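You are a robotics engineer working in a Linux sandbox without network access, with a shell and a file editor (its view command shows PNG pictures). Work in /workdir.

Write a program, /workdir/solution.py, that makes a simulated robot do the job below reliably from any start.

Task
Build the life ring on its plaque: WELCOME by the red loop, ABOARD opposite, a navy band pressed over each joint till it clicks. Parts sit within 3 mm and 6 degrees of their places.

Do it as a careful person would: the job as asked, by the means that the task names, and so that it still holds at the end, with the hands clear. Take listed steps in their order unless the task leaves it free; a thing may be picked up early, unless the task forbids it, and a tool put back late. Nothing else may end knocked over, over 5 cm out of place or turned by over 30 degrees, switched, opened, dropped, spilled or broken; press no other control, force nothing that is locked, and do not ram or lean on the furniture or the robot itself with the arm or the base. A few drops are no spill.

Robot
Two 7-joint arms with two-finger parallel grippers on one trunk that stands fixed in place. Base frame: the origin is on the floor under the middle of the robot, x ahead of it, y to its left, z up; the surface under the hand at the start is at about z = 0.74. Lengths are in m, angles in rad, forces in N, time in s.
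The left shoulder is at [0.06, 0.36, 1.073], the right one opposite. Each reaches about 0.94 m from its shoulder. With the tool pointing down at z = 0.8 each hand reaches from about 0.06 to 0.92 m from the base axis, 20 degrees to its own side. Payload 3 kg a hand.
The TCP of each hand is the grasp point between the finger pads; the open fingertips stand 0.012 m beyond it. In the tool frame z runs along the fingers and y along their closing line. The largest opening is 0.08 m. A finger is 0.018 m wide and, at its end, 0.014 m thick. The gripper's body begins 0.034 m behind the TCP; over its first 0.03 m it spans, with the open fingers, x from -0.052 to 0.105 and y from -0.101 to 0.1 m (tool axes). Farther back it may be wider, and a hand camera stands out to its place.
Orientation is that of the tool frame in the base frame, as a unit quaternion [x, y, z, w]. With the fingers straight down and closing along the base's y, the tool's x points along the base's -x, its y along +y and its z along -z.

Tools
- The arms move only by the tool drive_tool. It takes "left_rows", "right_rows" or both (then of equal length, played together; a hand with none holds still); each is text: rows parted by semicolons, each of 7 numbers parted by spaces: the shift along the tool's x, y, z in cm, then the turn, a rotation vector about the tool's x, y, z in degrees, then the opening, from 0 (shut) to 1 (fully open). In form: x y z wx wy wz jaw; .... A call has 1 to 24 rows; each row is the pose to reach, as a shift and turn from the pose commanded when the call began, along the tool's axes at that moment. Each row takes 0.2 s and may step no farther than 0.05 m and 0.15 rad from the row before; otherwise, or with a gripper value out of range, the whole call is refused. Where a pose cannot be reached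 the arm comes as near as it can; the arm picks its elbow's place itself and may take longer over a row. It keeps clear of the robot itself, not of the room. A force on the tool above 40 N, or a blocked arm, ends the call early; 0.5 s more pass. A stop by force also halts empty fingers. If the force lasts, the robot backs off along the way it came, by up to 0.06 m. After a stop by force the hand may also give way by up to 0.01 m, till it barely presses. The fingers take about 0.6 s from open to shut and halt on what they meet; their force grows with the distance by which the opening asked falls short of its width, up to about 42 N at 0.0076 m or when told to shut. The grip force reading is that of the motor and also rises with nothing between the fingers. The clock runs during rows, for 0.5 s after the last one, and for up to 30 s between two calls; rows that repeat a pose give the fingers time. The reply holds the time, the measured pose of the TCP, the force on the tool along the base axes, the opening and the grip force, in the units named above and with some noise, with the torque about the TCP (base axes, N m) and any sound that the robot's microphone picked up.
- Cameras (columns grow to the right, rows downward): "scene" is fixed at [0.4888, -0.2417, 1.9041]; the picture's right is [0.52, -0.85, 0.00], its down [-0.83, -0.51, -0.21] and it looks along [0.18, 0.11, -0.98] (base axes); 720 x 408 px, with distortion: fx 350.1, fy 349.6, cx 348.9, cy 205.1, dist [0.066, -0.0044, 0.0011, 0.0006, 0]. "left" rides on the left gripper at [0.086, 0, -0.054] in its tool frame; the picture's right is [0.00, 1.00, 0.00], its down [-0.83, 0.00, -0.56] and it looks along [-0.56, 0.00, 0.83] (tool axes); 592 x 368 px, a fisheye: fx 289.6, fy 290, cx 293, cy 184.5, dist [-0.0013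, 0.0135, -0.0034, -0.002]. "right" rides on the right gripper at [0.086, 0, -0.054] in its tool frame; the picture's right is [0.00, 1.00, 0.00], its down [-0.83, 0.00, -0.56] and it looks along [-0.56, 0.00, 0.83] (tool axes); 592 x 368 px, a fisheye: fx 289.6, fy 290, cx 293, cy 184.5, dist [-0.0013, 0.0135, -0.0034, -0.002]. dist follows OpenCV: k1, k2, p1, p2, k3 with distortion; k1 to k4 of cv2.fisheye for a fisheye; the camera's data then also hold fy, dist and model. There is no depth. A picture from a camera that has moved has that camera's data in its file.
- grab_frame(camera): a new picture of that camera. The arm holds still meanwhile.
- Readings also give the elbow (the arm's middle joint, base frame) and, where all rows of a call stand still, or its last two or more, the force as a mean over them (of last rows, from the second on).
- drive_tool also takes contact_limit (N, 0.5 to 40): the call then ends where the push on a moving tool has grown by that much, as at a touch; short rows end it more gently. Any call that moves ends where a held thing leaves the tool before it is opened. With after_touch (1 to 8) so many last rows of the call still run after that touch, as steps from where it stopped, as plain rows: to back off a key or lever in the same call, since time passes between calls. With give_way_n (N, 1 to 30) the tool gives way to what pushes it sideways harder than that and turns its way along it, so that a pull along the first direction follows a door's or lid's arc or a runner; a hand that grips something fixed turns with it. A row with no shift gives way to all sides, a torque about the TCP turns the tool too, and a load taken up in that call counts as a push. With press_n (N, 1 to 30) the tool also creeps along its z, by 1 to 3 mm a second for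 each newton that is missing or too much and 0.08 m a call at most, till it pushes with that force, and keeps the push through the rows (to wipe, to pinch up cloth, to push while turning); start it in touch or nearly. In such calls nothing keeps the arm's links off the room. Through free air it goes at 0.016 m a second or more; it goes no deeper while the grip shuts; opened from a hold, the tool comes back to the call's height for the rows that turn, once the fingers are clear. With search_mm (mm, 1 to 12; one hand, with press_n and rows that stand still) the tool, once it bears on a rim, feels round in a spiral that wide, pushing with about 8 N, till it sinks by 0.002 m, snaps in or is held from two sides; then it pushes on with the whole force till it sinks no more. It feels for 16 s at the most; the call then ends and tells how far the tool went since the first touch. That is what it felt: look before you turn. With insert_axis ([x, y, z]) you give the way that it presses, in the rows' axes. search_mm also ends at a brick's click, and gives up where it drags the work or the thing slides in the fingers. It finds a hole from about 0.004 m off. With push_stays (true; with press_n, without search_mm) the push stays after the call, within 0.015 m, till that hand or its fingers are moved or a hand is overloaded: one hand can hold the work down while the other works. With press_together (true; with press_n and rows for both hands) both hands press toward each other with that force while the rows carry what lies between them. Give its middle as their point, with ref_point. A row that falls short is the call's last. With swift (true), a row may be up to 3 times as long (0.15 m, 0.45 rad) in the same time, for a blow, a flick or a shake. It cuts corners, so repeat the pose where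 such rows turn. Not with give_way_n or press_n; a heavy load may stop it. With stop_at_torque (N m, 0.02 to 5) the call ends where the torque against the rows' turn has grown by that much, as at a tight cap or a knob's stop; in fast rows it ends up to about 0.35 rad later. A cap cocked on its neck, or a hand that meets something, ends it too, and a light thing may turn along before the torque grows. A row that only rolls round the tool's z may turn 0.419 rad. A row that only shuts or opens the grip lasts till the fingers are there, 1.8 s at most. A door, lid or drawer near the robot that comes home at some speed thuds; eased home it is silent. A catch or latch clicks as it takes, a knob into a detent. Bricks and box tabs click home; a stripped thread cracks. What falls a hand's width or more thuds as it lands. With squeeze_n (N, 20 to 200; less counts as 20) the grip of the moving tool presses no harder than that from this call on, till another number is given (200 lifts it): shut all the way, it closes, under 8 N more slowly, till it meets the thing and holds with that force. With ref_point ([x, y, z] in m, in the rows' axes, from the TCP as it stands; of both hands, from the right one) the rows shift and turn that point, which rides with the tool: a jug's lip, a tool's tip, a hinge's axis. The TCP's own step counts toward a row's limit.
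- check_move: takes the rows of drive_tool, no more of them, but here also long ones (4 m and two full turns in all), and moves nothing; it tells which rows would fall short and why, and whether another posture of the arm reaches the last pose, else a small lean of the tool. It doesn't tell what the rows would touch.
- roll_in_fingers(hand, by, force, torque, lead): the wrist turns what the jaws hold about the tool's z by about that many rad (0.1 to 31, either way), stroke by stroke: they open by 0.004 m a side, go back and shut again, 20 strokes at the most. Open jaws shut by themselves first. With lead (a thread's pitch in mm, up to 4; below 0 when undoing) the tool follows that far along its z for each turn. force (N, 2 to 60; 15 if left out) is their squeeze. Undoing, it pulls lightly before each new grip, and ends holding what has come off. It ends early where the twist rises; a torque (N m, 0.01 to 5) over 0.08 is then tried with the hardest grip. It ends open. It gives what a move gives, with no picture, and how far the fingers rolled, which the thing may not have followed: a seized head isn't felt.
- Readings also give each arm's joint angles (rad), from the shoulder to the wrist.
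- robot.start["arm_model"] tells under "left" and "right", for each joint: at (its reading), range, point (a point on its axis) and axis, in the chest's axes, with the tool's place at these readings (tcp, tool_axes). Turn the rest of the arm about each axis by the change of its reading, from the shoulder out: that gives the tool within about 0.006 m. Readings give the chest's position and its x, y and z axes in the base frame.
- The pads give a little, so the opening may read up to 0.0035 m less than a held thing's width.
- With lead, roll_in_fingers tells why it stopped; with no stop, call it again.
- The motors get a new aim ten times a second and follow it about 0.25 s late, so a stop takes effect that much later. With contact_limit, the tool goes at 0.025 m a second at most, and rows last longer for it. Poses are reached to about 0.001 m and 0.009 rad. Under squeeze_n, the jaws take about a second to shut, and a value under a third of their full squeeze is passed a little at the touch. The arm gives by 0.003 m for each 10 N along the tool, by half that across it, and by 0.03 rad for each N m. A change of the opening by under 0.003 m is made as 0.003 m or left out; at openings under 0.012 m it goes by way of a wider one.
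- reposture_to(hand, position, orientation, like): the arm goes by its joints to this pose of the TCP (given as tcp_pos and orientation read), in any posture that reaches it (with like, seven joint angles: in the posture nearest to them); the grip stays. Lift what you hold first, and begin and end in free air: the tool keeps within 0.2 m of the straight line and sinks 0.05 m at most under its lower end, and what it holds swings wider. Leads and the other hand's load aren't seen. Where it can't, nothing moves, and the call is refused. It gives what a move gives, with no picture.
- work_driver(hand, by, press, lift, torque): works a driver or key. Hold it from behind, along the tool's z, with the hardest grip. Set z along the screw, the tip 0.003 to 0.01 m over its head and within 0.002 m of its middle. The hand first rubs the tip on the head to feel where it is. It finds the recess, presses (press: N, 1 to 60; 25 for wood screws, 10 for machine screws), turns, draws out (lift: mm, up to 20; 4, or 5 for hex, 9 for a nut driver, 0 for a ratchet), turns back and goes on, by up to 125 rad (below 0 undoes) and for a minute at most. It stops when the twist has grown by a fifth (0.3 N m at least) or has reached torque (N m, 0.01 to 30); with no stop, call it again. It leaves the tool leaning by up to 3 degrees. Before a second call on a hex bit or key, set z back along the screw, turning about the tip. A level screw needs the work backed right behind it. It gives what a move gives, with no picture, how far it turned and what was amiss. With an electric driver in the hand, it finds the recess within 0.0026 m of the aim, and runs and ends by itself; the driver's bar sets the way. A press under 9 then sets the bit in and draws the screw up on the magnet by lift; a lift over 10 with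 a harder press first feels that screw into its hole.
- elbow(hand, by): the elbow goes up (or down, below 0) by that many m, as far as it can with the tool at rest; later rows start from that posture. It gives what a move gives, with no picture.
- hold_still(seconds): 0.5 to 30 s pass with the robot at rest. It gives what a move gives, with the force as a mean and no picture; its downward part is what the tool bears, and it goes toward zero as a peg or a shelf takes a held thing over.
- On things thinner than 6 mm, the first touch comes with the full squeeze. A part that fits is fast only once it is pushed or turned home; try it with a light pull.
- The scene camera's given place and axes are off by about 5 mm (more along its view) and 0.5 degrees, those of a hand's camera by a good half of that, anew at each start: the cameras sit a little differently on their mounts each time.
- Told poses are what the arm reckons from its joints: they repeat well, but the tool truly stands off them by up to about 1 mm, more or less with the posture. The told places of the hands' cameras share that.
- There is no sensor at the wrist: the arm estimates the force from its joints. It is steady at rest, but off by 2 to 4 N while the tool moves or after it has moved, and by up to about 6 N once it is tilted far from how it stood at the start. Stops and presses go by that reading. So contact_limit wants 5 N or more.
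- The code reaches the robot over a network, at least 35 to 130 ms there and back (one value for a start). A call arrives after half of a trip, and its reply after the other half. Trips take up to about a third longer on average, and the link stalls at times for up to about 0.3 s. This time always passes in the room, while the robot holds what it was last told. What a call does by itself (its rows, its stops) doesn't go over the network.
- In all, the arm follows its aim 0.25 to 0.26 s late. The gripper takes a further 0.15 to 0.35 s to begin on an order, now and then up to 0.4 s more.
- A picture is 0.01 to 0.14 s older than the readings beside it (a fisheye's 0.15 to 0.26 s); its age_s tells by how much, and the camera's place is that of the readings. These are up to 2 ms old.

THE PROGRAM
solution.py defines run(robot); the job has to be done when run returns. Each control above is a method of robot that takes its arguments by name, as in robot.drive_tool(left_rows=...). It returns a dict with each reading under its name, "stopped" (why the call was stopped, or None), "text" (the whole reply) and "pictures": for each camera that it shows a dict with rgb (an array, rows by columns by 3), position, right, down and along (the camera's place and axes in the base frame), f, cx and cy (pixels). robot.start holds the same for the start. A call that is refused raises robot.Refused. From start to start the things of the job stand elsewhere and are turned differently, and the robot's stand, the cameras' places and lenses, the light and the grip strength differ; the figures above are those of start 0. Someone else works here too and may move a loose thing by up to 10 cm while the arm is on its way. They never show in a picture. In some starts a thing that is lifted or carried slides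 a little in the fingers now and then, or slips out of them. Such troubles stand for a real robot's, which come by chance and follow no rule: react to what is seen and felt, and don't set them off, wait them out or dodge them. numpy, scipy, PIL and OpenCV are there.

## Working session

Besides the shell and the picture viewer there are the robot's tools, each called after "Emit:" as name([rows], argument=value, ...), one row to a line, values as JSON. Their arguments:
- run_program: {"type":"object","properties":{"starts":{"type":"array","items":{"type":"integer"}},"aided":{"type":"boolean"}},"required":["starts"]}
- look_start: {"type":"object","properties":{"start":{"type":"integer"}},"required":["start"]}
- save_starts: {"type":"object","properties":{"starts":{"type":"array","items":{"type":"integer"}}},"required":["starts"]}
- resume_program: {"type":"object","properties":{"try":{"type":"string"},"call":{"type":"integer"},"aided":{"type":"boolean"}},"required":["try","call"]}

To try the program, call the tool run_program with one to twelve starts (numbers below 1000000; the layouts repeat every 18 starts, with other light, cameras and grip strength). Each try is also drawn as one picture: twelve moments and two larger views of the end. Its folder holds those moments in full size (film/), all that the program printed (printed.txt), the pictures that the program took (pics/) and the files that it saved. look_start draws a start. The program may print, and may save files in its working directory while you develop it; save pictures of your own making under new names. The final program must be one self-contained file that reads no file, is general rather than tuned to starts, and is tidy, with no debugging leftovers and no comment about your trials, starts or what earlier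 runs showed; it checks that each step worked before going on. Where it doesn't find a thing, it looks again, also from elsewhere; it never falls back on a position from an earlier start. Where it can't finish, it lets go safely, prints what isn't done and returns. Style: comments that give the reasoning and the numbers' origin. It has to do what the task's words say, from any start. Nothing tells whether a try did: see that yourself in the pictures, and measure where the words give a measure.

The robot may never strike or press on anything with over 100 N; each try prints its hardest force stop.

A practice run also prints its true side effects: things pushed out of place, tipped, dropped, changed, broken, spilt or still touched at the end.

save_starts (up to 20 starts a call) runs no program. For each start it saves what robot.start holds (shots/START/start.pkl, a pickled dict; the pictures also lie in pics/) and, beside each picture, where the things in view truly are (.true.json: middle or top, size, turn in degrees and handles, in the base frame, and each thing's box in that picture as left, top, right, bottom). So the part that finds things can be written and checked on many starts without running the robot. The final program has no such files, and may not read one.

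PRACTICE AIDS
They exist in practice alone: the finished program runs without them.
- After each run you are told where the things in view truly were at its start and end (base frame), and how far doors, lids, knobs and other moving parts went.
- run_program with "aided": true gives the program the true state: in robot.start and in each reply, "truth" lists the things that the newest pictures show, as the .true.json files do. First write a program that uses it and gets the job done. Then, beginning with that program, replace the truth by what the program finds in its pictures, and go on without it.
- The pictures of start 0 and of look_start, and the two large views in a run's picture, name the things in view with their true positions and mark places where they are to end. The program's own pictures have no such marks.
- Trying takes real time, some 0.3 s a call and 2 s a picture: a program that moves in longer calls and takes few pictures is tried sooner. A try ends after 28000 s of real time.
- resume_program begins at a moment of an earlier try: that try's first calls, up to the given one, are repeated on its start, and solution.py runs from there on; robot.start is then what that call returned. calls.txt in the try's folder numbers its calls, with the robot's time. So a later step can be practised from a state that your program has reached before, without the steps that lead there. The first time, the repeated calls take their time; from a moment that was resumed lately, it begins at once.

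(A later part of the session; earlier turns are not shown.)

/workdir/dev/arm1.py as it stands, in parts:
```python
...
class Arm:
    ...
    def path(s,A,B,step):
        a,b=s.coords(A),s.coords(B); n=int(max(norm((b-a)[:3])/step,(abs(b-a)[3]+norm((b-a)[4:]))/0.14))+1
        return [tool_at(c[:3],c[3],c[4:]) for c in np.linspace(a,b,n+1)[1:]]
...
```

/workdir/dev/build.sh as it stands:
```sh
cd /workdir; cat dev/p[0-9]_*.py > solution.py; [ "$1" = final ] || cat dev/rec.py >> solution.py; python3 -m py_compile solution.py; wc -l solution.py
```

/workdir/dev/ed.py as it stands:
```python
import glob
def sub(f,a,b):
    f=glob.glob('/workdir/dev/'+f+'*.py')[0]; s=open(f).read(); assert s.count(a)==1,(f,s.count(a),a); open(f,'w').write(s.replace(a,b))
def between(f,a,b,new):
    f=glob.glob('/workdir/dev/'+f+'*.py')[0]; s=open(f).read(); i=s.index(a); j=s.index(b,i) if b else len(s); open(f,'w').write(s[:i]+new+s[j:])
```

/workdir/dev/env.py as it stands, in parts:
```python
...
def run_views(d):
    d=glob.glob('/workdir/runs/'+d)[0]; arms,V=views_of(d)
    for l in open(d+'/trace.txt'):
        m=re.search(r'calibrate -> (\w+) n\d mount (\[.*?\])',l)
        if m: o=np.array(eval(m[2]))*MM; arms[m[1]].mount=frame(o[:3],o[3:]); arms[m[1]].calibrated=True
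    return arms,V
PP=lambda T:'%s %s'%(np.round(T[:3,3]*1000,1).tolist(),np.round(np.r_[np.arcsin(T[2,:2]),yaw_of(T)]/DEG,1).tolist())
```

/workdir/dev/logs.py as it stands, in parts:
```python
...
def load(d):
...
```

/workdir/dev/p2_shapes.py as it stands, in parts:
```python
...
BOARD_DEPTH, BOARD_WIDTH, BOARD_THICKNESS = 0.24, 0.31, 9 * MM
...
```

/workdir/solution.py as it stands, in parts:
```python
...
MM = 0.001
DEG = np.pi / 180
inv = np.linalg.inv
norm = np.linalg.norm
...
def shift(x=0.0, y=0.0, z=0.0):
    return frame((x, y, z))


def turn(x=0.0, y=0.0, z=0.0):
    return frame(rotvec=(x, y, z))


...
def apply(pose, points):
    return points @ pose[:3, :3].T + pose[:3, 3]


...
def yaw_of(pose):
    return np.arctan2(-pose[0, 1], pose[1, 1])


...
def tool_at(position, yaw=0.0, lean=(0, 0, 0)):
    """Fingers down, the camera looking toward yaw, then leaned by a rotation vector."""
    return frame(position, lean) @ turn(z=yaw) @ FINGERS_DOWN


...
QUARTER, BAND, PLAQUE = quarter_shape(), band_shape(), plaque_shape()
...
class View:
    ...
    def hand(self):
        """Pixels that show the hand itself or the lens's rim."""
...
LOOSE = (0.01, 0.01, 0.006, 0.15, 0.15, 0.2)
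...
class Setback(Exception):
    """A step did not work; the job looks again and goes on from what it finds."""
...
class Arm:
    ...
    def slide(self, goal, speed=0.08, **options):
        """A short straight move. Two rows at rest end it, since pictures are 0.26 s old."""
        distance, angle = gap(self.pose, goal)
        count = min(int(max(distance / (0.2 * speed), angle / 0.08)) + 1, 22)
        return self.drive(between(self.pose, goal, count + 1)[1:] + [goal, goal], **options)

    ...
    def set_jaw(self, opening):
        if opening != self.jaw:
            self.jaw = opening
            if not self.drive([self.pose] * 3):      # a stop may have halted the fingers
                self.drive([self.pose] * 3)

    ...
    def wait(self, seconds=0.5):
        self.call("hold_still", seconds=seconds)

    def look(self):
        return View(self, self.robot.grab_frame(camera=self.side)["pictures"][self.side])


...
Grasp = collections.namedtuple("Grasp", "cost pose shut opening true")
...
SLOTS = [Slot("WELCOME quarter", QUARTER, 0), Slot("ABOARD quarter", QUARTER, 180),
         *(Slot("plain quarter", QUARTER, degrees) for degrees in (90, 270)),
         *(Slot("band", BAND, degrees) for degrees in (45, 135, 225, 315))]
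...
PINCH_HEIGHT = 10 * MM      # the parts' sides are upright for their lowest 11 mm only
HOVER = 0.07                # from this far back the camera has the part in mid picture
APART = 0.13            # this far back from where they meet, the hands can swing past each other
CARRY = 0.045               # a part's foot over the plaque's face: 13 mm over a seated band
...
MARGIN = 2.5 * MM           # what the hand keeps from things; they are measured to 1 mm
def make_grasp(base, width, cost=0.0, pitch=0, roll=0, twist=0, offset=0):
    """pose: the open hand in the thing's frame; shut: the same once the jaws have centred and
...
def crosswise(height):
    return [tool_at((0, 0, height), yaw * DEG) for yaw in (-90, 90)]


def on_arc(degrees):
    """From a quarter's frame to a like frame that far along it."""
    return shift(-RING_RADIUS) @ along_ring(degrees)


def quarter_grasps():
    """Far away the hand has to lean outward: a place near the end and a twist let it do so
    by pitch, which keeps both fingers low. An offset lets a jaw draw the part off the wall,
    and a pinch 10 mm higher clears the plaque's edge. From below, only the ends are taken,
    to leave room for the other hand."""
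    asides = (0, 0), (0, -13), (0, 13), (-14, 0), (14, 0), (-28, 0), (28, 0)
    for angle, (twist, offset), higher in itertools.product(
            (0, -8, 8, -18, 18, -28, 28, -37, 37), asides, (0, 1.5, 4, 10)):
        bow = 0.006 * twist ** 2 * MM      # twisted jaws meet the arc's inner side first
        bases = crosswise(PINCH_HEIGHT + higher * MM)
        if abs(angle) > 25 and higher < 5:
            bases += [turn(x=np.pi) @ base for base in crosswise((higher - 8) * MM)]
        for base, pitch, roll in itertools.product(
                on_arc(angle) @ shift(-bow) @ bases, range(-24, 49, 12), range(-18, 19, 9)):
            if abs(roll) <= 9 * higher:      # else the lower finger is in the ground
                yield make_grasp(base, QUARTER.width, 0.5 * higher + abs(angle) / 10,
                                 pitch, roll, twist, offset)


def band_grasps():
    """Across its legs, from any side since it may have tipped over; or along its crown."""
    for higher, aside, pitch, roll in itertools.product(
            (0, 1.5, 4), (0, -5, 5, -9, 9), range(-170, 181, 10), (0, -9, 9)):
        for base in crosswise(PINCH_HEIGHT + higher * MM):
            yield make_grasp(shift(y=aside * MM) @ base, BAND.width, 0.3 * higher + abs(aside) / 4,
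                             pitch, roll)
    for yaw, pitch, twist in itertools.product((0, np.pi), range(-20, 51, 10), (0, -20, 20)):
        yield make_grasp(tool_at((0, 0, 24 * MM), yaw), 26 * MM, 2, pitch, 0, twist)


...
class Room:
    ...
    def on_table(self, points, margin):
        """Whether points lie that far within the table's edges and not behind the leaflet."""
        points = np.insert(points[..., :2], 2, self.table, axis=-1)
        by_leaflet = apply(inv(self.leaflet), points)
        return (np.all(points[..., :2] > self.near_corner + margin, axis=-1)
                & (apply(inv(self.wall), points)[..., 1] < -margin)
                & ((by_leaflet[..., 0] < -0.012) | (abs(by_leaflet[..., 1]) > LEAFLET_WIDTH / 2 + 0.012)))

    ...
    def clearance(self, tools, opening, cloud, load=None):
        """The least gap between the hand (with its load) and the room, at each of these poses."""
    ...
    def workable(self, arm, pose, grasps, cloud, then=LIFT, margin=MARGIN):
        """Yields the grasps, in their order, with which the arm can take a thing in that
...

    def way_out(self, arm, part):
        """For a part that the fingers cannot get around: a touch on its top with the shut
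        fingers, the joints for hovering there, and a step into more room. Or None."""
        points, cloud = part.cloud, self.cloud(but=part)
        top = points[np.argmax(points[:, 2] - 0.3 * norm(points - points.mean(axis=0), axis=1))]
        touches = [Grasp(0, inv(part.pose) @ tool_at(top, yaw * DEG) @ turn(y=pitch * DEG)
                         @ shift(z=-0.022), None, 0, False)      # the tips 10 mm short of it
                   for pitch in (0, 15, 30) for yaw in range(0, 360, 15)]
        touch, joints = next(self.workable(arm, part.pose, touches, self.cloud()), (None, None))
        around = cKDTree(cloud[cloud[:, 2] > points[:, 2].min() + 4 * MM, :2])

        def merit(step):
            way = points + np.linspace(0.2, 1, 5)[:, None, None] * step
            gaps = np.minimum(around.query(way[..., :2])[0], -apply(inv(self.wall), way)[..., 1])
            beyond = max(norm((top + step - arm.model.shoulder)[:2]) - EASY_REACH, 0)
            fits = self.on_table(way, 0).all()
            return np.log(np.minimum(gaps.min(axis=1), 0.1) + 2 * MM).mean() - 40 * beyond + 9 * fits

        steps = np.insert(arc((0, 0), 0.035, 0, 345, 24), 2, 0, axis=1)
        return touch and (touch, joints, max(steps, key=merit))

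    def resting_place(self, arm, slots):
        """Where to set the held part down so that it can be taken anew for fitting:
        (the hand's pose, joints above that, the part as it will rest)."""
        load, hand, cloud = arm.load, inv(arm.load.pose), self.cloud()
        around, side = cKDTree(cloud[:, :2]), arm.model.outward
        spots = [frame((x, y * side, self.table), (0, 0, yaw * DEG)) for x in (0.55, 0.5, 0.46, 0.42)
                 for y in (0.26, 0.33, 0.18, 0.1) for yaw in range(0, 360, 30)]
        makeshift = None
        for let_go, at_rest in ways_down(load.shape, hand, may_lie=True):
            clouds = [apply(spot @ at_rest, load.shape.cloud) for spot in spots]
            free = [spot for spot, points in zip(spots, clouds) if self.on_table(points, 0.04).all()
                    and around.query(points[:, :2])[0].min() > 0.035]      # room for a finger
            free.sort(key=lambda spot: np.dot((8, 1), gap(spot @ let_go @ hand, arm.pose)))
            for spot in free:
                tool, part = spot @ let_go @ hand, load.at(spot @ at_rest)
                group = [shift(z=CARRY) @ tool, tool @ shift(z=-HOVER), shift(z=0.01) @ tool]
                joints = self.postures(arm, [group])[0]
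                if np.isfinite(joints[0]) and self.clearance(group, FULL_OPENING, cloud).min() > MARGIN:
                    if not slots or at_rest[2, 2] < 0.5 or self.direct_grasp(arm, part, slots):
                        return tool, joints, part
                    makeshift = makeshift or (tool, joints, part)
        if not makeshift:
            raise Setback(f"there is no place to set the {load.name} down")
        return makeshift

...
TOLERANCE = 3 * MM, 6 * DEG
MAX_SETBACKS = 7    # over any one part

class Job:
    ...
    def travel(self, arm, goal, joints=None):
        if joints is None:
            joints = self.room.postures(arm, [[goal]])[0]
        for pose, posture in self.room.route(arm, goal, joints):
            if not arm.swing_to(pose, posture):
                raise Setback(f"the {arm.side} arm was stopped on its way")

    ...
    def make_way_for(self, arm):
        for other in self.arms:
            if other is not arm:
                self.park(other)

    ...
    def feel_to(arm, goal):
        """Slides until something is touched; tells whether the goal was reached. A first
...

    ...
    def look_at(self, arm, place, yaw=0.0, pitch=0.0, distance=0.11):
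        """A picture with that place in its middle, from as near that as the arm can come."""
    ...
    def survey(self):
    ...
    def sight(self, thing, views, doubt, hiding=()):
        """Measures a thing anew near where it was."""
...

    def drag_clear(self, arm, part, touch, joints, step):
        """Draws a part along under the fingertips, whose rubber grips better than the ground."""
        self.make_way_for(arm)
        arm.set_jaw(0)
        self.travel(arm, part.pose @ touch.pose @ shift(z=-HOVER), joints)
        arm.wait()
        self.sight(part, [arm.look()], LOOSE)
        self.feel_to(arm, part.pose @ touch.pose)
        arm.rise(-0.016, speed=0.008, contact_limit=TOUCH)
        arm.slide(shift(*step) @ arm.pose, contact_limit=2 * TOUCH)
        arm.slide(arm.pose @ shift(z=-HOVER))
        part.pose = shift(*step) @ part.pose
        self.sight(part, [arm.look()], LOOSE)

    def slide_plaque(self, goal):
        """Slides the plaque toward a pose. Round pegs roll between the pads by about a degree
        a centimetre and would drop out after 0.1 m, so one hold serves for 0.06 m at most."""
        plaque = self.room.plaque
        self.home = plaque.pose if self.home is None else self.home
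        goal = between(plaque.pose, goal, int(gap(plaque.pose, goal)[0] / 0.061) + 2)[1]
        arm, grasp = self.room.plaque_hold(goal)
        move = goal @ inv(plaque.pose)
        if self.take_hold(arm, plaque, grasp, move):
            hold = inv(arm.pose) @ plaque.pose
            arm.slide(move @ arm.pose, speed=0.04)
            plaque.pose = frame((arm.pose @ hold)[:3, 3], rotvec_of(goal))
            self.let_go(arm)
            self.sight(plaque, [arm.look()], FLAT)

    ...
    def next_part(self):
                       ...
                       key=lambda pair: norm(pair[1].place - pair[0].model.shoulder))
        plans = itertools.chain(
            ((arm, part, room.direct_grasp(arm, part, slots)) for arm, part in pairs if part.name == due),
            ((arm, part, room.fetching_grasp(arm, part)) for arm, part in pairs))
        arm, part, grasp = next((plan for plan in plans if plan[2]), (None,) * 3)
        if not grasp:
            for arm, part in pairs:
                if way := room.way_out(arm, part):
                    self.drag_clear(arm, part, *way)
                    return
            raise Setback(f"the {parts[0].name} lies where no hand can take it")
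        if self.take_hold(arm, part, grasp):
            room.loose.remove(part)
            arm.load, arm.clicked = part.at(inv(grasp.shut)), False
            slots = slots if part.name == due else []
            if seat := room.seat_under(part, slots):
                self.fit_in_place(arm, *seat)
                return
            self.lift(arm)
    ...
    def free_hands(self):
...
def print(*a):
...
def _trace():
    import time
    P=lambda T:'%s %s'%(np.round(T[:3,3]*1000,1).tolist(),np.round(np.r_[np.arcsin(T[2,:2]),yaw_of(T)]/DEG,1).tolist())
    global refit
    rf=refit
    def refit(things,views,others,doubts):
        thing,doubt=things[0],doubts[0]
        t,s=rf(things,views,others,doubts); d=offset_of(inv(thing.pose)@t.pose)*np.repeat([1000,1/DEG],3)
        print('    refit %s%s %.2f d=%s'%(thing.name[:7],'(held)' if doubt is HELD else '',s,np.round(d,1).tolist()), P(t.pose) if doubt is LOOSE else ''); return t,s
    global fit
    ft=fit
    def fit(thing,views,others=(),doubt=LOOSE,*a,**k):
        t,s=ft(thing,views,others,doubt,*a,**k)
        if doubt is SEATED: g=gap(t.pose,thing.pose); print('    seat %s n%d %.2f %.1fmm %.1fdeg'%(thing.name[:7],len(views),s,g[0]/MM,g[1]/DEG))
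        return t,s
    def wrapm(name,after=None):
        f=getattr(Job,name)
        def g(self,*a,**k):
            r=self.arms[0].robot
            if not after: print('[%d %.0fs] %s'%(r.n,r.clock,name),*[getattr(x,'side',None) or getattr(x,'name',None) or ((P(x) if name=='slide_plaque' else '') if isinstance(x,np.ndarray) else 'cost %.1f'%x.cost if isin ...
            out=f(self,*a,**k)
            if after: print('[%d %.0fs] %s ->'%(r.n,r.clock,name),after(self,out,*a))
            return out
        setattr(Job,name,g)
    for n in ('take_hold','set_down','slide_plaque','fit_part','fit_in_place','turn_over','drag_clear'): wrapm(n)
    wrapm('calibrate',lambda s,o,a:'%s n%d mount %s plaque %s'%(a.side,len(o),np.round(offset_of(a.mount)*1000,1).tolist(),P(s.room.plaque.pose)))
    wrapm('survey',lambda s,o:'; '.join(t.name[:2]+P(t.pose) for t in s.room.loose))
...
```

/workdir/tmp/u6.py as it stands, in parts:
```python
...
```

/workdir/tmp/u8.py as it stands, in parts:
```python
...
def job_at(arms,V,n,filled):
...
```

```bash
cd /workdir; cat tmp/exp_tail.py; cat tmp/u8.py; cat dev/env.py; cat tmp/calls.py; cat tmp/tr.sh; ls runs | tail -15
```

```text
def _run(robot):
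    job=Job(robot); job.survey(); room=job.room; arm=job.arms[1]
    part=min([p for p in room.loose if p.shape is QUARTER],key=lambda p:norm(p.place-arm.model.shoulder))
    g=room.fetching_grasp(arm,part); job.take_hold(arm,part,g); job.lift(arm,part,g); job.set_down(arm)
    for angle,twist,pitch,roll,h in ((0,28,0,0,0),(0,28,36,0,1.5),(18,-28,24,0,0),(18,28,24,0,0),(28,-28,36,0,1.5),(28,-14,24,0,0),(37,-28,24,0,0),(37,-14,48,0,1.5),(28,0,24,0,0),(28,0,36,0,1.5),(28,-28,-24,0,0),(0,0,0,9,4),(18,-14,24,9,4),(37,0,12,0,0)):
        part=room.loose[-1]
        try:
            job.sight(part,job.look_at(arm,part.place),LOOSE)
            gs=[make_grasp(shift(-RING_RADIUS)@along_ring(s*angle)@shift(-0.006*twist**2*MM)@b,0.044,2,pitch,roll,s*twist) for s in (1,-1) for b in crosswise(PINCH_HEIGHT+h*MM)]
            g=next(room.workable(arm,part.pose,gs,room.cloud()),(None,))[0]
            if not g: print('T',angle,twist,pitch,'infeasible'); continue
            if not job.take_hold(arm,part,g): print('T infeasible2'); continue
            w=arm.width; job.lift(arm,part,g)
            print('T',angle,twist,pitch,roll,'w',w,arm.width,'from shut',np.round(offset_of(g.shut@arm.load.pose)*np.repeat([1000,1/DEG],3),1).tolist(),[t['tilt'] for t in robot.truth if 'quarter' in t['name'] and t['centre'][2]>0.78])
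            job.set_down(arm)
        except Setback as e:
            print('T',angle,twist,pitch,e); job.free_hands(); job.survey()
            room.loose.sort(key=lambda p:-norm(p.place-arm.model.shoulder)-(p.shape is BAND))
__name__='x'; exec(open('/workdir/tmp/u6.py').read())
def job_at(arms,V,n,filled):
    W=[v for v in V if v.n<=n and v.tool[2,3]>0.99][-8:]
    job=Job.__new__(Job); job.arms=list(arms.values()); job.room=Room(job.arms); job.room.filled=list(filled); job.overlook=lambda:list(W); job.look_at=lambda *a:print('L',end='') or []; job.home=None
    t0=time.time(); job.survey(); job.t=time.time()-t0; job.W=W; return job
if len(sys.argv)>1:
  for d,cases in (('015_start11',((131,[]),(304,[0]),(596,[0,1,2]))),('015_start2',((336,[0,1]),)),('015_start8',((600,[0,1,2,3,5,6,7]),))):
    arms,V=run_views(d)
    for n,f in cases:
        job=job_at(arms,V,n,[SLOTS[i] for i in f]); room=job.room
        print(d,n,'%.0fs'%job.t,len(room.loose),'of',8-len(f))
        for t in room.loose:
            if norm(t.place-room.plaque.place)<0.2 and (t.shape is QUARTER or len(f)>4):
                for a in job.arms:
                    t0=time.time(); g=room.fetching_grasp(a,t); print('   ',t.name,PP(t.pose),a.side,g and g.cost,'%.0fs'%(time.time()-t0))
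                    if g and t.name==UPTURNED:
                        a.load=t.at(inv(g.shut)); b=[x for x in job.arms if x is not a][0]; p,gr,qa,qb=room.meeting(a,b); print('      ',np.round(p[:3,3],2),np.round(qa,2),np.round(qb,2),len(room.route(b,p@gr.pose@shift(z=-APART),qb))); a.load=None
# offline harness: exec modules, build views from logs
import sys,json,time,glob; sys.path.insert(0,'/workdir/dev')
from logs import *
for _f in sorted(glob.glob('/workdir/dev/p[1-9]_*.py')): exec(compile(open(_f).read(),_f,'exec'))
class NoRobot:
    class Refused(Exception): pass
def views_of(d):
    L=load(d); rd=dict(L[0][2]); arms={s:Arm(NoRobot,s,rd) for s in ('left','right')}; V=[]
    for i,(n,k,r) in enumerate(L):
        if not isinstance(r,dict): continue
        if n=='grab_frame':
            if k['camera'] in arms:
                v=View(arms[k['camera']],r['pictures'][k['camera']]); v.truth=r.get('truth'); v.rgb=r['pictures'][k['camera']]['rgb']; v.n=i; V.append(v)
        else: rd.update(r)
    return arms,V
def truth_things(V):
    out={}
    for v in V:
        for t in v.truth or []: out[(t['name'],round(t['centre'][0],2),round(t['centre'][1],2))]=t
    return list(out.values())
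def draw(view,things,scale=2,col=(0,255,0)):
    im=cv2.resize(view.rgb,None,fx=scale,fy=scale,interpolation=cv2.INTER_CUBIC)
    for t in things:
        m,pl,w,f=match_outline(view,t,view.hidden([o for o in things if o is not t and t.shape is PLAQUE]),2)
        if len(m):
            for p,ff in zip(view.project(apply(t.pose,m)),f): cv2.circle(im,tuple(int(x) for x in np.round((p+.5)*scale-.5)),1,col if ff else (255,0,255),-1)
    return im[::-1,::-1].copy()
def true_pose(t):
    c=np.array(t['centre'])
    if 'quarter' in t['name']: return frame((c[0],c[1],t['foot_top_z'][0]),(0,0,(t['yaw']+90)*DEG))@shift(0.0094)
    if 'band' in t['name']: return frame((c[0],c[1],t['foot_top_z'][0]),(0,0,(t['yaw']+45)*DEG))
    if 'plaque' in t['name']: return frame((c[0],c[1],0.754),(0,0,(t['yaw']+90)*DEG))@shift(-0.0185)
def crop(view,things,place,half=70,scale=3):
    im=draw(view,things,scale)[::-1,::-1]; c=view.project(place[None])[0]*scale
    return cv2.getRectSubPix(np.ascontiguousarray(im),(2*half*scale,2*half*scale),(float(c[0]),float(c[1])))[::-1,::-1].copy()
def calibrated_views(s):
    arms,V=views_of(survey_dir(s)); p,sc=find_plaque(V,0.74)
    for a in arms.values():
        fit(p.at(frame((*p.place[:2],0.754),(0,0,yaw_of(p.pose)))),[v for v in V if v.arm is a],(),FLAT,calibrate=True); a.calibrated=True
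    return arms,V,p
def sub(f,a,b):
    s=open(f).read(); assert a in s,(f,a); open(f,'w').write(s.replace(a,b))
def gdesc(g):
    T=g.pose; return 'c%.1f'%g.cost
import re
def run_views(d):
    d=glob.glob('/workdir/runs/'+d)[0]; arms,V=views_of(d)
    for l in open(d+'/trace.txt'):
        m=re.search(r'calibrate -> (\w+) n\d mount (\[.*?\])',l)
        if m: o=np.array(eval(m[2]))*MM; arms[m[1]].mount=frame(o[:3],o[3:]); arms[m[1]].calibrated=True
    return arms,V
PP=lambda T:'%s %s'%(np.round(T[:3,3]*1000,1).tolist(),np.round(np.r_[np.arcsin(T[2,:2]),yaw_of(T)]/DEG,1).tolist())
exec(open('/workdir/dev/env.py').read())
L=load(glob.glob('/workdir/runs/'+sys.argv[1])[0])
for i in range(int(sys.argv[2]),min(len(L),int(sys.argv[3])+1)):
    n,k,r=L[i]
    if isinstance(r,str): print(i,n,r)
    elif n=='grab_frame': print(i,'pic',k['camera'])
    elif n!='hold_still':
        sd='left' if 'left_rows' in k or k.get('hand')=='left' else 'right'
        print(i,n[:5],sd[0],r[sd+'_tcp_pos'],r[sd+'_width'],r[sd+'_grasp_force'],r.get(sd+'_mean force',r[sd+'_contact_force']),[x for x in k if x in('press_n','search_mm','contact_limit')],(r['stopped'] or '')[:70],r.get('heard',''))
# usage: tr.sh rundir pattern before after
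grep -B$3 -A$4 "$2" /workdir/runs/$1/trace.txt | grep -v 'refit plaque [01].[089]\|seat .* [01].[09]' | sed 's/survey -> .*/survey/; s/ drive_tool//; s/stopped in row//; s/    refit//' | cut -c1-170
010_start8
011_start17
012_start17
013_start17
014_start20
014_start21
014_start22
014_start23
014_start24
014_start25
015_start11
015_start2
015_start7
015_start8
016_start17
```

```bash
cd /workdir
cat > tmp/e.py <<'E'
import sys; sys.path.insert(0,'/workdir/dev')
from ed import *
between('p6','def quarter_grasps','def band_grasps','''def quarter_grasps():
    """Far away the hand has to lean outward: a place near the end and a twist let it do so
    by pitch, which keeps both fingers low. An offset lets a jaw draw the part off the wall.
    From below, only the ends are taken, to leave room for the other hand."""
    asides = (0, 0), (0, -13), (0, 13), (-14, 0), (14, 0), (-28, 0), (28, 0)
    for angle, (twist, offset), higher in itertools.product(
            (0, -8, 8, -18, 18, -28, 28, -37, 37), asides, (0, 1.5, 4)):
        bow = 0.006 * twist ** 2 * MM      # twisted jaws meet the arc's inner side first
        bases = crosswise(PINCH_HEIGHT + higher * MM)
        if abs(angle) > 25:
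            bases += [turn(x=np.pi) @ base for base in crosswise((higher - 8) * MM)]
        for base, pitch, roll in itertools.product(
                on_arc(angle) @ shift(-bow) @ bases, range(-24, 49, 12), range(-18, 19, 9)):
            if abs(roll) <= 9 * higher:      # else the lower finger is in the ground
                yield make_grasp(base, QUARTER.width, 0.5 * higher + abs(angle) / 10,
                                 pitch, roll, twist, offset)


''')
between('p6','    def way_out','    def resting_place','''    def way_out(self, arm, part):
        """For a part that the fingers cannot get around: a place beside it for the shut fingers,
        the joints for hovering there, and a push from there into more room. Or None."""
        points, cloud = part.cloud, self.cloud(but=part)
        middle = np.r_[points.mean(axis=0)[:2], points[:, 2].min() + 0.018]      # tips 6 mm up
        around = cKDTree(cloud[cloud[:, 2] > points[:, 2].min() + 4 * MM, :2])

        def roominess(heading):
            way = points + apply(heading, np.linspace((0.2 * NUDGE, 0, 0), (NUDGE, 0, 0), 5))[:, None]
            gaps = np.minimum(around.query(way[..., :2])[0], -apply(inv(self.wall), way)[..., 1])
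            return np.sqrt(np.clip(gaps, 0, 0.04)).mean() + self.on_table(way, 0).all()

        for heading in sorted((turn(z=yaw * DEG) for yaw in range(0, 360, 15)), key=roominess)[:9:-1]:
            ahead, aside, _ = apply(inv(heading), points - middle).T
            touches = []
            for line, pitch, yaw in itertools.product((0, -0.01, 0.01), (0, 15, 30), (0, 2, 1, -1)):
                # The shut fingertips fit in a circle of 17 mm radius.
                place = middle + apply(heading, np.r_[ahead[abs(aside - line) < 0.02].min() - 0.021, line, 0])
                tool = tool_at(place, yaw_of(heading) + yaw * np.pi / 2) @ turn(y=pitch * DEG)
                touches.append(Grasp(0, inv(part.pose) @ tool, None, 0, False))
            push = shift(*heading[:3, 0] * (NUDGE + 0.01))
            for touch, joints in self.workable(arm, part.pose, touches, self.cloud(), push):
                tool = part.pose @ touch.pose
                if self.clearance(between(tool, push @ tool, 6), 0, cloud).min() > MARGIN:
                    return touch, joints, push
        return None

''')
sub('p6','''APART = 0.13            # this far''','''NUDGE = 0.03                # a push this long makes room for an open finger
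APART = 0.13                # this far''')
between('p7','    def drag_clear','    def slide_plaque','''    def nudge(self, arm, part, touch, joints, push):
        self.make_way_for(arm)
        arm.set_jaw(0)
        self.travel(arm, part.pose @ touch.pose @ shift(z=-HOVER), joints)
        arm.wait()
        self.sight(part, [arm.look()], LOOSE)
        if self.feel_to(arm, part.pose @ touch.pose):
            self.feel_to(arm, push @ arm.pose)
        arm.slide(arm.pose @ shift(z=-HOVER))

''')
sub('p7','''                    self.drag_clear(arm, part, *way)
                    return
''','''                    self.nudge(arm, part, *way)
                    raise Setback(f"the {part.name} had to be pushed clear")
''')
sub('p7','MAX_SETBACKS = 7 ','MAX_SETBACKS = 10')
sub('rec',"'drag_clear'","'nudge'")
E
python3 tmp/e.py; sh dev/build.sh
cat > tmp/exp_tail.py <<'E'
def _run(robot):
    job=Job(robot); job.survey(); room=job.room
    T=lambda p:[(t['name'][:7],t['centre'],t['yaw'],t['tilt']) for t in robot.truth if norm((np.array(t['centre'])-p.place)[:2])<0.06 and 'board' != t['name'][-5:]]
    # handover: take a quarter normally is not upturned, so first nudges
    for arm in job.arms:
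        for shape in (QUARTER,BAND):
            part=min([p for p in room.loose if p.shape is shape],key=lambda p:norm(p.place-arm.model.shoulder))
            way=room.way_out(arm,part)
            if not way: print('N none'); continue
            try:
                job.look_at(arm,part.place); print('N',T(part),np.round(way[2][:3,3],3))
                job.nudge(arm,part,*way); arm.look(); print('N ->',T(part))
            except Setback as e: print('N',e)
            job.free_hands(); job.survey()
E
cat tmp/exp_tail.py >> solution.py
```

```text
1820 solution.py
```

Emit:
run_program(starts=[17], aided=true)

```text
start 17: the program ran to its end; ended at 244 s after 159 calls; force stops 0; side effects: none; picture: runs/017_start17/film.png
truly, at the start (base frame, m): round plaque middle [0.746, -0.06, 0.753], turned -88.0 degrees; welcome ring quarter middle [0.865, 0.424, 0.762], turned -136.0 degrees; aboard ring quarter middle [0.683, 0.393, 0.763], turned 56.0 degrees; plain ring quarter middle [0.864, -0.494, 0.763], turned -156.0 degrees; plain ring quarter middle [0.686, -0.503, 0.763], turned -96.0 degrees; navy band middle [0.83, 0.178, 0.761], turned -84.0 degrees; navy band middle [0.638, 0.184, 0.753], turned -80.0 degrees; navy band middle [0.892, -0.267, 0.765], turned -52.0 degrees; navy band middle [0.704, -0.268, 0.761], turned -56.0 degrees; life ring parts board middle [0.752, 0.325, 0.744], turned -80.0 degrees; life ring parts board middle [0.795, -0.375, 0.744], turned -96.0 degrees
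truly, at the end (base frame, m): round plaque middle [0.746, -0.06, 0.753], turned -88.0 degrees; welcome ring quarter middle [0.865, 0.424, 0.762], turned -136.0 degrees; aboard ring quarter middle [0.708, 0.389, 0.763], turned 64.0 degrees; plain ring quarter middle [0.864, -0.494, 0.763], turned -156.0 degrees; plain ring quarter middle [0.707, -0.509, 0.763], turned -105.0 degrees; navy band middle [0.83, 0.178, 0.761], turned -84.0 degrees; navy band middle [0.633, 0.215, 0.753], turned -80.0 degrees; navy band middle [0.892, -0.267, 0.765], turned -52.0 degrees; navy band middle [0.704, -0.268, 0.761], turned -56.0 degrees; life ring parts board middle [0.752, 0.325, 0.744], turned -80.0 degrees
truly, parts that move: left small pail handle turns from 0 (shut) to 266 (open) degrees: -0 at the start, -0 to -0 on the way, -0 at the end
N [('aboard ', [0.683, 0.393, 0.763], 56.0, 0)] [ 0.039 -0.01   0.   ]
N -> [('aboard ', [0.708, 0.389, 0.763], 64.0, 0)]
N [('navy ba', [0.638, 0.184, 0.753], -80.0, 90)] [-0.01   0.039  0.   ]
N -> [('navy ba', [0.633, 0.215, 0.753], -80.0, 90)]
N [('plain r', [0.686, -0.503, 0.763], -96.0, 0)] [ 0.039 -0.01   0.   ]
N -> [('plain r', [0.707, -0.509, 0.763], -105.0, 0)]
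N none
```

```bash
cd /workdir; cat tmp/u6.py | head -20; tail -3 runs/017_start17/trace.txt | cut -c1-600; cat > tmp/v1.py <<'E'
import sys; sys.argv=sys.argv[:1]
exec(open('/workdir/tmp/u8.py').read())
arms,V=run_views('017_start17'); job=job_at(arms,V,999,[]); room=job.room
for t in room.loose:
    for a in job.arms:
        t0=time.time(); w=room.way_out(a,t); print(t.name,PP(t.pose),a.side,w and np.round(w[2][:3,3],3),'%.1f'%(time.time()-t0), round(t.cloud[:,2].min(),4))
E
python3 tmp/v1.py
```

```text
exec(open('/workdir/dev/env.py').read())
def surveys(d):
    """(first call, last call, n filled guess) of each survey"""
    out=[]; 
    for l in open(glob.glob('/workdir/runs/'+d)[0]+'/trace.txt'):
        m=re.match(r'\[(\d+) \d+s\] survey',l)
        if m: out.append([int(m[1]),''])
        elif l.startswith('Looking') and out and not out[-1][1]: out[-1][1]=l[15:-1]
    return out
if __name__=='__main__':
  ims=[]
  for d in ('015_start11','015_start2'):
    arms,V=run_views(d); seenmsg=set(); S=surveys(d)
    for (n,msg),(p,_) in zip(S[1:],S):
        if 'no loose' in msg and msg not in seenmsg:
            seenmsg.add(msg); W=[v for v in V if p<v.n<=n and v.tool[2,3]>0.99]
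            P=find_plaque(W,0.74)[0]; near=nearest_views(W,P.place,2); print(d,msg,p,n,len(W))
            ims+=[crop(v,[],P.place,half=150,scale=1) for v in near]
            c=chart(W,0.762,light_bars); i,j=((P.place[:2]-GRID[0,0])/CELL)
            ims.append(cv2.cvtColor(cv2.resize(cv2.getRectSubPix((c*255).astype(np.uint8),(200,200),(float(j),float(i)))[::-1,::-1],(300,300)),cv2.COLOR_GRAY2BGR))
N -> [('plain r', [0.707, -0.509, 0.763], -105.0, 0)]
[159 244s] survey -> pl[714.8, -511.9, 748.7] [1.2, -0.3, -15.5]; pl[867.5, -502.9, 748.2] [1.0, 0.2, -65.4]; AB[698.9, 393.5, 747.9] [-0.2, -0.2, 154.5]; WE[869.3, 417.0, 747.0] [-2.9, -6.2, -45.6]; ba[891.6, -267.2, 747.9] [1.3, 0.8, 172.3]; ba[706.5, -268.2, 743.9] [10.6, 0.8, -10.8]; ba[827.5, 179.1, 744.0] [10.0, 0.3, 141.1]; ba[648.5, 218.1, 752.6] [0.2, 89.2, 87.7]
N none
plain quarter [867.5, -502.8, 748.2] [1.0, 0.2, -65.4] left None 1.0 0.7474
plain quarter [867.5, -502.8, 748.2] [1.0, 0.2, -65.4] right [ 0.039 -0.01   0.   ] 0.1 0.7474
plain quarter [714.8, -511.9, 748.7] [1.2, -0.3, -15.5] left None 1.2 0.7476
plain quarter [714.8, -511.9, 748.7] [1.2, -0.3, -15.5] right [-0.035 -0.02   0.   ] 0.1 0.7476
ABOARD quarter [698.9, 393.5, 747.9] [-0.2, -0.2, 154.5] left [ 0.02  -0.035  0.   ] 0.1 0.7477
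ABOARD quarter [698.9, 393.5, 747.9] [-0.2, -0.2, 154.5] right None 1.2 0.7477
WELCOME quarter [869.3, 417.0, 747.0] [-2.9, -6.2, -45.6] left None 1.1 0.7392
WELCOME quarter [869.3, 417.0, 747.0] [-2.9, -6.2, -45.6] right None 1.3 0.7392
band [891.6, -267.2, 747.9] [1.2, 0.8, 172.4] left None 1.5 0.7472
band [891.6, -267.2, 747.9] [1.2, 0.8, 172.4] right None 1.8 0.7472
band [706.5, -268.2, 743.9] [10.3, 0.7, -10.8] left None 1.4 0.739
band [706.5, -268.2, 743.9] [10.3, 0.7, -10.8] right None 1.3 0.739
band [827.4, 179.1, 744.0] [10.0, 0.3, 141.1] left None 1.0 0.7394
band [827.4, 179.1, 744.0] [10.0, 0.3, 141.1] right None 0.8 0.7394
band [648.5, 218.1, 752.6] [0.2, 89.2, 87.9] left [-0.01   0.039  0.   ] 0.4 0.7393
band [648.5, 218.1, 752.6] [0.2, 89.2, 87.9] right [ 0.01  -0.039  0.   ] 0.7 0.7393
```

```bash
cd /workdir; cat > tmp/e.py <<'E'
import sys; sys.path.insert(0,'/workdir/dev')
from ed import *
between('p6','''            for line, pitch, yaw in itertools.product((0, -0.01''','''            push = shift(*heading''','''            for height, line, pitch, yaw in itertools.product(
                    (0, BOARD_THICKNESS), (0, -0.01, 0.01), (0, 15, 30), (0, 180, 90, -90)):
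                # The shut fingertips fit in a circle of 17 mm radius; they start 4 mm off.
                place = np.r_[ahead[abs(aside - line) < 0.02].min() - 0.021, line, height]
                tool = shift(*middle) @ heading @ tool_at(place, yaw * DEG) @ turn(y=pitch * DEG)
                touches.append(Grasp(0, inv(part.pose) @ tool, None, 0, False))
''')
E
python3 tmp/e.py; python3 tmp/v1.py; grep -n "survey\|Looking" runs/015_start2/trace.txt | cut -c1-120; sed -n 280,300p runs/015_start2/calls.txt | cut -c1-100
```

```text
plain quarter [867.5, -502.8, 748.2] [1.0, 0.2, -65.4] left None 1.2 0.7474
plain quarter [867.5, -502.8, 748.2] [1.0, 0.2, -65.4] right [ 0.039 -0.01   0.   ] 0.1 0.7474
plain quarter [714.8, -511.9, 748.7] [1.2, -0.3, -15.5] left None 1.2 0.7476
plain quarter [714.8, -511.9, 748.7] [1.2, -0.3, -15.5] right [-0.035 -0.02   0.   ] 0.1 0.7476
ABOARD quarter [698.9, 393.5, 747.9] [-0.2, -0.2, 154.5] left [ 0.02  -0.035  0.   ] 0.1 0.7477
ABOARD quarter [698.9, 393.5, 747.9] [-0.2, -0.2, 154.5] right None 1.3 0.7477
WELCOME quarter [869.3, 417.0, 747.0] [-2.9, -6.2, -45.6] left [0.04 0.   0.  ] 0.1 0.7392
WELCOME quarter [869.3, 417.0, 747.0] [-2.9, -6.2, -45.6] right None 1.3 0.7392
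band [891.6, -267.2, 747.9] [1.2, 0.8, 172.4] left None 1.4 0.7472
band [891.6, -267.2, 747.9] [1.2, 0.8, 172.4] right [-0.   -0.04  0.  ] 0.1 0.7472
band [706.5, -268.2, 743.9] [10.3, 0.7, -10.8] left None 1.3 0.739
band [706.5, -268.2, 743.9] [10.3, 0.7, -10.8] right [-0.04  0.    0.  ] 0.1 0.739
band [827.4, 179.1, 744.0] [10.0, 0.3, 141.1] left [ 0.01  -0.039  0.   ] 0.1 0.7394
band [827.4, 179.1, 744.0] [10.0, 0.3, 141.1] right None 1.3 0.7394
band [648.5, 218.1, 752.6] [0.2, 89.2, 87.9] left [-0.04  0.    0.  ] 0.0 0.7393
band [648.5, 218.1, 752.6] [0.2, 89.2, 87.9] right [-0.04  0.    0.  ] 0.1 0.7393
3:[50 74s] survey -> pl[551.4, -349.3, 748.7] [0.1, 0.4, 178.8]; AB[520.1, 474.2, 747.4] [8.0, 3.6, -30.3]; pl[699.8, -3
14:Looking again: DROP WELCOME quarter.
15:[104 162s] survey -> pl[551.4, -348.7, 748.9] [0.9, 0.2, 179.0]; pl[699.9, -341.9, 748.4] [1.1, -0.0, 32.5]; AB[520.2
33:Looking again: DROP ABOARD quarter.
34:[168 258s] survey -> pl[700.0, -341.8, 748.7] [1.0, 0.0, 32.6]; pl[551.7, -348.6, 749.3] [1.1, 0.0, 179.0]; AB[495.2,
52:Looking again: DROP plain quarter.
60:[266 423s] survey -> pl[699.7, -341.8, 748.7] [0.8, -0.1, 32.6]; ba[607.2, 255.9, 744.6] [9.5, 1.1, 107.4]; ba[738.8,
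67:Looking again: something slipped from the right hand.
75:[336 538s] survey -> pl[697.9, -330.6, 748.7] [0.3, -0.1, 40.2]; ba[739.8, -213.3, 748.0] [-0.4, -0.2, 44.0]; ba[607.
87:Looking again: no loose plain quarter was found.
99:[423 696s] survey -> ba[740.0, -213.1, 747.9] [-0.0, -0.4, 44.2]; ba[607.5, 256.0, 743.8] [9.4, 0.3, 106.5]; ba[752.5
100:Looking again: no loose plain quarter was found.
112:[485 812s] survey -> ba[740.1, -213.2, 747.5] [-0.1, -0.2, 44.6]; ba[607.1, 256.4, 744.4] [7.7, 0.9, 106.7]; ba[752.
113:Looking again: no loose plain quarter was found.
125:[547 928s] survey -> ba[739.4, -213.0, 748.4] [-0.2, -0.1, 44.5]; ba[606.9, 255.8, 744.3] [8.3, 1.6, 107.3]; ba[752.
126:Looking again: no loose plain quarter was found.
138:[609 1036s] survey -> ba[739.9, -213.3, 747.8] [-0.5, -0.5, 44.6]; ba[607.6, 256.0, 743.7] [8.9, 0.7, 106.5]; ba[753
139:Looking again: no loose plain quarter was found.
151:[671 1142s] survey -> ba[607.3, 256.3, 744.5] [8.9, 0.6, 107.0]; ba[738.9, -213.1, 748.7] [-2.0, 0.2, 44.6]; ba[751.
152:Looking again: no loose plain quarter was found.
164:[733 1248s] survey -> ba[739.8, -213.3, 747.9] [-0.4, 0.1, 44.2]; ba[607.2, 256.3, 744.8] [9.6, 1.4, 107.3]; ba[751.
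165:Looking again: no loose plain quarter was found.
280 448.5 s drive_tool
281 450.3 s drive_tool
282 452.8 s reposture_to
283 453.9 s hold_still
284 454.0 s grab_frame
285 456.2 s reposture_to
286 457.3 s hold_still
287 457.5 s grab_frame
288 461.0 s reposture_to
289 462.1 s hold_still
290 462.3 s grab_frame
291 464.4 s reposture_to
292 465.5 s hold_still
293 465.6 s grab_frame
294 467.7 s reposture_to
295 468.8 s hold_still
296 468.9 s grab_frame
297 471.0 s reposture_to
298 472.1 s hold_still
299 472.2 s grab_frame
300 475.0 s reposture_to
```

```bash
cd /workdir; cat > dev/resume.py <<'E'
def _resume(start, filled, stop_after=None):
    global _run
    old=_run; init=Job.__init__
    def i2(self,robot):
        init(self,robot); self.room.filled=[SLOTS[i] for i in filled]
    Job.__init__=i2
    if stop_after:
        fa=Job.next_part
        def np_(self):
            if len(self.room.filled)>=stop_after: raise KeyboardInterrupt
            fa(self)
        Job.next_part=np_
    def _run(robot):
        s0=_pickle.load(open('/workdir/runs/%s/log.pkl'%start,'rb'))[2]
        robot.start={**s0,**robot.start}
        try: old(robot)
        except KeyboardInterrupt: print('stopped')
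E
sh dev/build.sh; cat dev/resume.py >> solution.py; echo "_resume('015_start2',[0,1],4)" >> solution.py
```

```text
1821 solution.py
```

Emit:
resume_program(try="015_start2", call=283, aided=true)

```text
start 2: the program ran to its end; ended at 867 s after 219 calls; force stops 0; side effects: none; picture: runs/018_start2/film.png
truly, at the start (base frame, m): round plaque middle [0.617, 0.066, 0.753], turned -87.0 degrees; welcome ring quarter middle [0.662, 0.473, 0.763], turned -118.0 degrees; aboard ring quarter middle [0.51, 0.479, 0.761], turned -120.0 degrees; plain ring quarter middle [0.692, -0.347, 0.763], turned -57.0 degrees; plain ring quarter middle [0.562, -0.349, 0.763], turned 89.0 degrees; navy band middle [0.755, 0.27, 0.761], turned -26.0 degrees; navy band middle [0.609, 0.254, 0.761], turned 61.0 degrees; navy band middle [0.74, -0.213, 0.765], turned 179.0 degrees; navy band middle [0.598, -0.141, 0.761], turned -84.0 degrees; life ring parts board middle [0.639, 0.399, 0.744], turned -93.0 degrees; life ring parts board middle [0.646, -0.303, 0.744], turned -94.0 degrees
truly, at the end (base frame, m): round plaque middle [0.598, 0.067, 0.753], turned -87.0 degrees; welcome ring quarter middle [0.659, 0.07, 0.768], turned -87.0 degrees; aboard ring quarter middle [0.502, 0.061, 0.768], turned 94.0 degrees; plain ring quarter middle [0.576, 0.145, 0.768], turned 3.0 degrees; plain ring quarter middle [0.584, -0.012, 0.768], turned -177.0 degrees; navy band middle [0.755, 0.27, 0.761], turned -26.0 degrees; navy band middle [0.609, 0.254, 0.761], turned 61.0 degrees; navy band middle [0.74, -0.213, 0.765], turned 179.0 degrees; navy band middle [0.598, -0.141, 0.761], turned -84.0 degrees; leaflet middle [0.91, 0.065, 0.873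], turned -90.0 degrees; life ring parts board middle [0.646, -0.303, 0.744], turned -94.0 degrees; life ring parts board middle [0.639, 0.399, 0.744], turned -93.0 degrees
truly, parts that move: left small pail handle turns from 0 (shut) to 266 (open) degrees: -0 at the start, -0 to -0 on the way, -0 at the end
Looking again: something slipped from the right hand.
stopped
```

```bash
cd /workdir; cut -c1-220 runs/018_start2/trace.txt | grep -v 'refit plaque [01].[089]'
```

```text
[38 506s] calibrate -> left n4 mount [-0.8, 0.8, -1.0, -4.0, 6.2, 1.1] plaque [579.9, 65.8, 754.3] [-0.0, -0.0, 3.1]
[51 527s] calibrate -> right n4 mount [2.9, -1.0, -2.6, -2.3, -1.5, 5.9] plaque [579.9, 65.8, 754.6] [-0.0, -0.0, 3.1]
    seat plain q n4 0.27 4.5mm 1.1deg
    seat plain q n4 0.26 3.2mm 0.6deg
    refit quarter 0.68 d=[7.1, -0.7, 9.9, -1.8, 12.1, -0.7] [591.8, -70.6, 764.4] [12.6, -1.5, 100.0]
    refit quarter 0.74 d=[7.6, -5.1, 11.0, -2.9, -0.1, -1.0] [588.0, -70.9, 766.3] [25.3, -2.3, 102.4]
    refit quarter 0.66 d=[6.7, -1.0, 10.3, -3.2, 13.8, -1.7] [592.4, -70.9, 764.9] [10.7, -3.1, 99.1]
    refit quarter 0.28 d=[-41.6, -16.2, -44.3, -20.5, 89.8, 2.8] [1045.1, 300.1, 818.1] [77.1, 11.4, -127.1]
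    refit quarter 0.37 d=[2.5, 5.4, 4.7, -1.8, -37.3, 5.2] [805.9, -69.5, 760.8] [50.5, -2.2, -178.6]
[83 608s] survey -> pl[697.7, -330.6, 749.7] [1.7, -0.1, 40.1]; ba[739.6, -213.7, 748.6] [-0.4, 0.0, 44.2]; ba[751.9, 267.8, 745.0] [-10.7, -0.7, 19.9]; ba[608.3, 256.5, 745.4] [11.2, 0.0, 106.8]; ba[600.0, -143.5, 745.2
[83 608s] take_hold right plain quarter cost 0.0
    refit plain q 0.98 d=[1.1, 0.3, 0.5, 0.2, -0.1, -0.0] [698.3, -329.7, 750.2] [1.8, 0.1, 40.1]
    refit plain q 0.99 d=[0.1, -0.4, 0.1, -0.2, -0.1, -0.0] [698.6, -329.9, 750.3] [2.0, -0.1, 40.1]
    refit plain q(held) 0.92 d=[0.7, -1.0, -0.4, 0.8, 0.1, -0.9] 
[93 628s] fit_part right plain quarter  270
  [94 633s reposture_to] stopped (right hand): the held thing left the tool 
Looking again: something slipped from the right hand.
    seat plain q n4 0.45 7.9mm 1.2deg
    seat plain q n4 0.53 9.2mm 1.6deg
    refit quarter 0.97 d=[0.0, 0.3, -0.4, -0.6, 1.3, 0.0] [591.1, -80.2, 775.5] [19.3, 0.4, -74.9]
    seat band n4 0.28 5.6mm 0.7deg
    seat band n4 0.19 3.9mm 1.1deg
    seat band n4 0.17 2.5mm 0.8deg
    seat band n4 0.19 4.8mm 0.4deg
    refit band 0.61 d=[-0.3, -0.8, 1.3, 1.8, 3.8, -0.2] [600.5, -143.3, 745.2] [-10.7, 0.9, 141.5]
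[134 728s] survey -> pl[616.6, -98.8, 767.3] [-6.0, -16.1, -140.1]; up[591.1, -80.2, 775.5] [19.3, 0.4, -74.9]; ba[739.3, -213.5, 748.9] [-1.3, 0.2, 44.3]; ba[607.6, 256.4, 744.4] [9.0, 0.5, 106.8]; ba[752.5, 267.8, 743.
[134 728s] take_hold right plain quarter cost 0.8
    refit plain q 0.97 d=[-0.5, -0.1, 0.7, -0.2, 1.0, 0.1] [617.0, -98.6, 768.1] [-7.0, -16.3, -139.9]
    refit plain q 1.00 d=[0.1, 0.2, -0.2, 0.1, 0.1, -0.1] [617.0, -98.7, 767.8] [-7.1, -16.2, -140.0]
    refit plain q(held) 1.00 d=[1.0, 0.4, -0.0, -0.0, 0.0, 0.6] 
[144 741s] fit_part right plain quarter  90
    refit plain q(held) 1.00 d=[-0.0, 0.0, -0.1, 0.1, -0.0, -0.0] 
    refit plain q(held) 0.95 d=[0.0, 0.0, 0.0, 0.0, 0.0, -0.0] 
    seat plain q n1 1.00 0.9mm 0.5deg
[157 761s] take_hold right upturned quarter cost 3.6
    refit upturne 1.00 d=[0.4, 0.6, -1.0, 0.9, -0.7, 0.0] [591.7, -79.9, 776.5] [18.5, -0.5, -74.7]
    refit upturne 1.00 d=[0.0, 0.3, 0.6, 0.1, -0.3, 0.0] [592.0, -79.6, 776.0] [18.2, -0.6, -74.7]
    refit upturne(held) 0.94 d=[1.6, -0.1, 0.0, -0.1, -1.0, 0.2] 
[167 775s] turn_over right
    refit upturne 0.99 d=[0.6, -1.0, 1.2, -0.1, 1.2, -0.4] [549.4, 1.2, 939.6] [-0.4, 89.6, 111.4]
    refit plain q(held) 0.98 d=[0.8, -0.7, 0.0, -0.5, -0.0, 0.1] 
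[180 804s] set_down left 
[186 819s] take_hold left plain quarter cost 0.0
    refit plain q 1.00 d=[-0.0, 0.1, 0.1, -0.2, 0.1, -0.1] [420.0, 259.9, 740.6] [-0.1, -0.2, 179.9]
    refit plain q 0.98 d=[-0.1, 0.3, 0.0, 0.0, 0.1, 0.0] [420.1, 259.7, 740.7] [-0.2, -0.2, 179.9]
    refit plain q(held) 1.00 d=[0.5, -0.0, -0.4, -0.3, -0.0, -0.2] 
[196 835s] fit_part left plain quarter  270
    refit plain q(held) 1.00 d=[-0.0, -0.0, -0.2, -0.1, -0.0, -0.0] 
    refit plain q(held) 1.00 d=[0.0, 0.0, 0.1, 0.1, -0.0, -0.0] 
    seat plain q n1 1.00 0.5mm 0.2deg
    seat WELCOME n3 1.00 0.5mm 0.1deg
    seat ABOARD  n3 1.00 0.2mm 0.3deg
    seat plain q n3 1.00 0.9mm 0.3deg
    seat plain q n3 1.00 0.5mm 0.6deg
stopped
```

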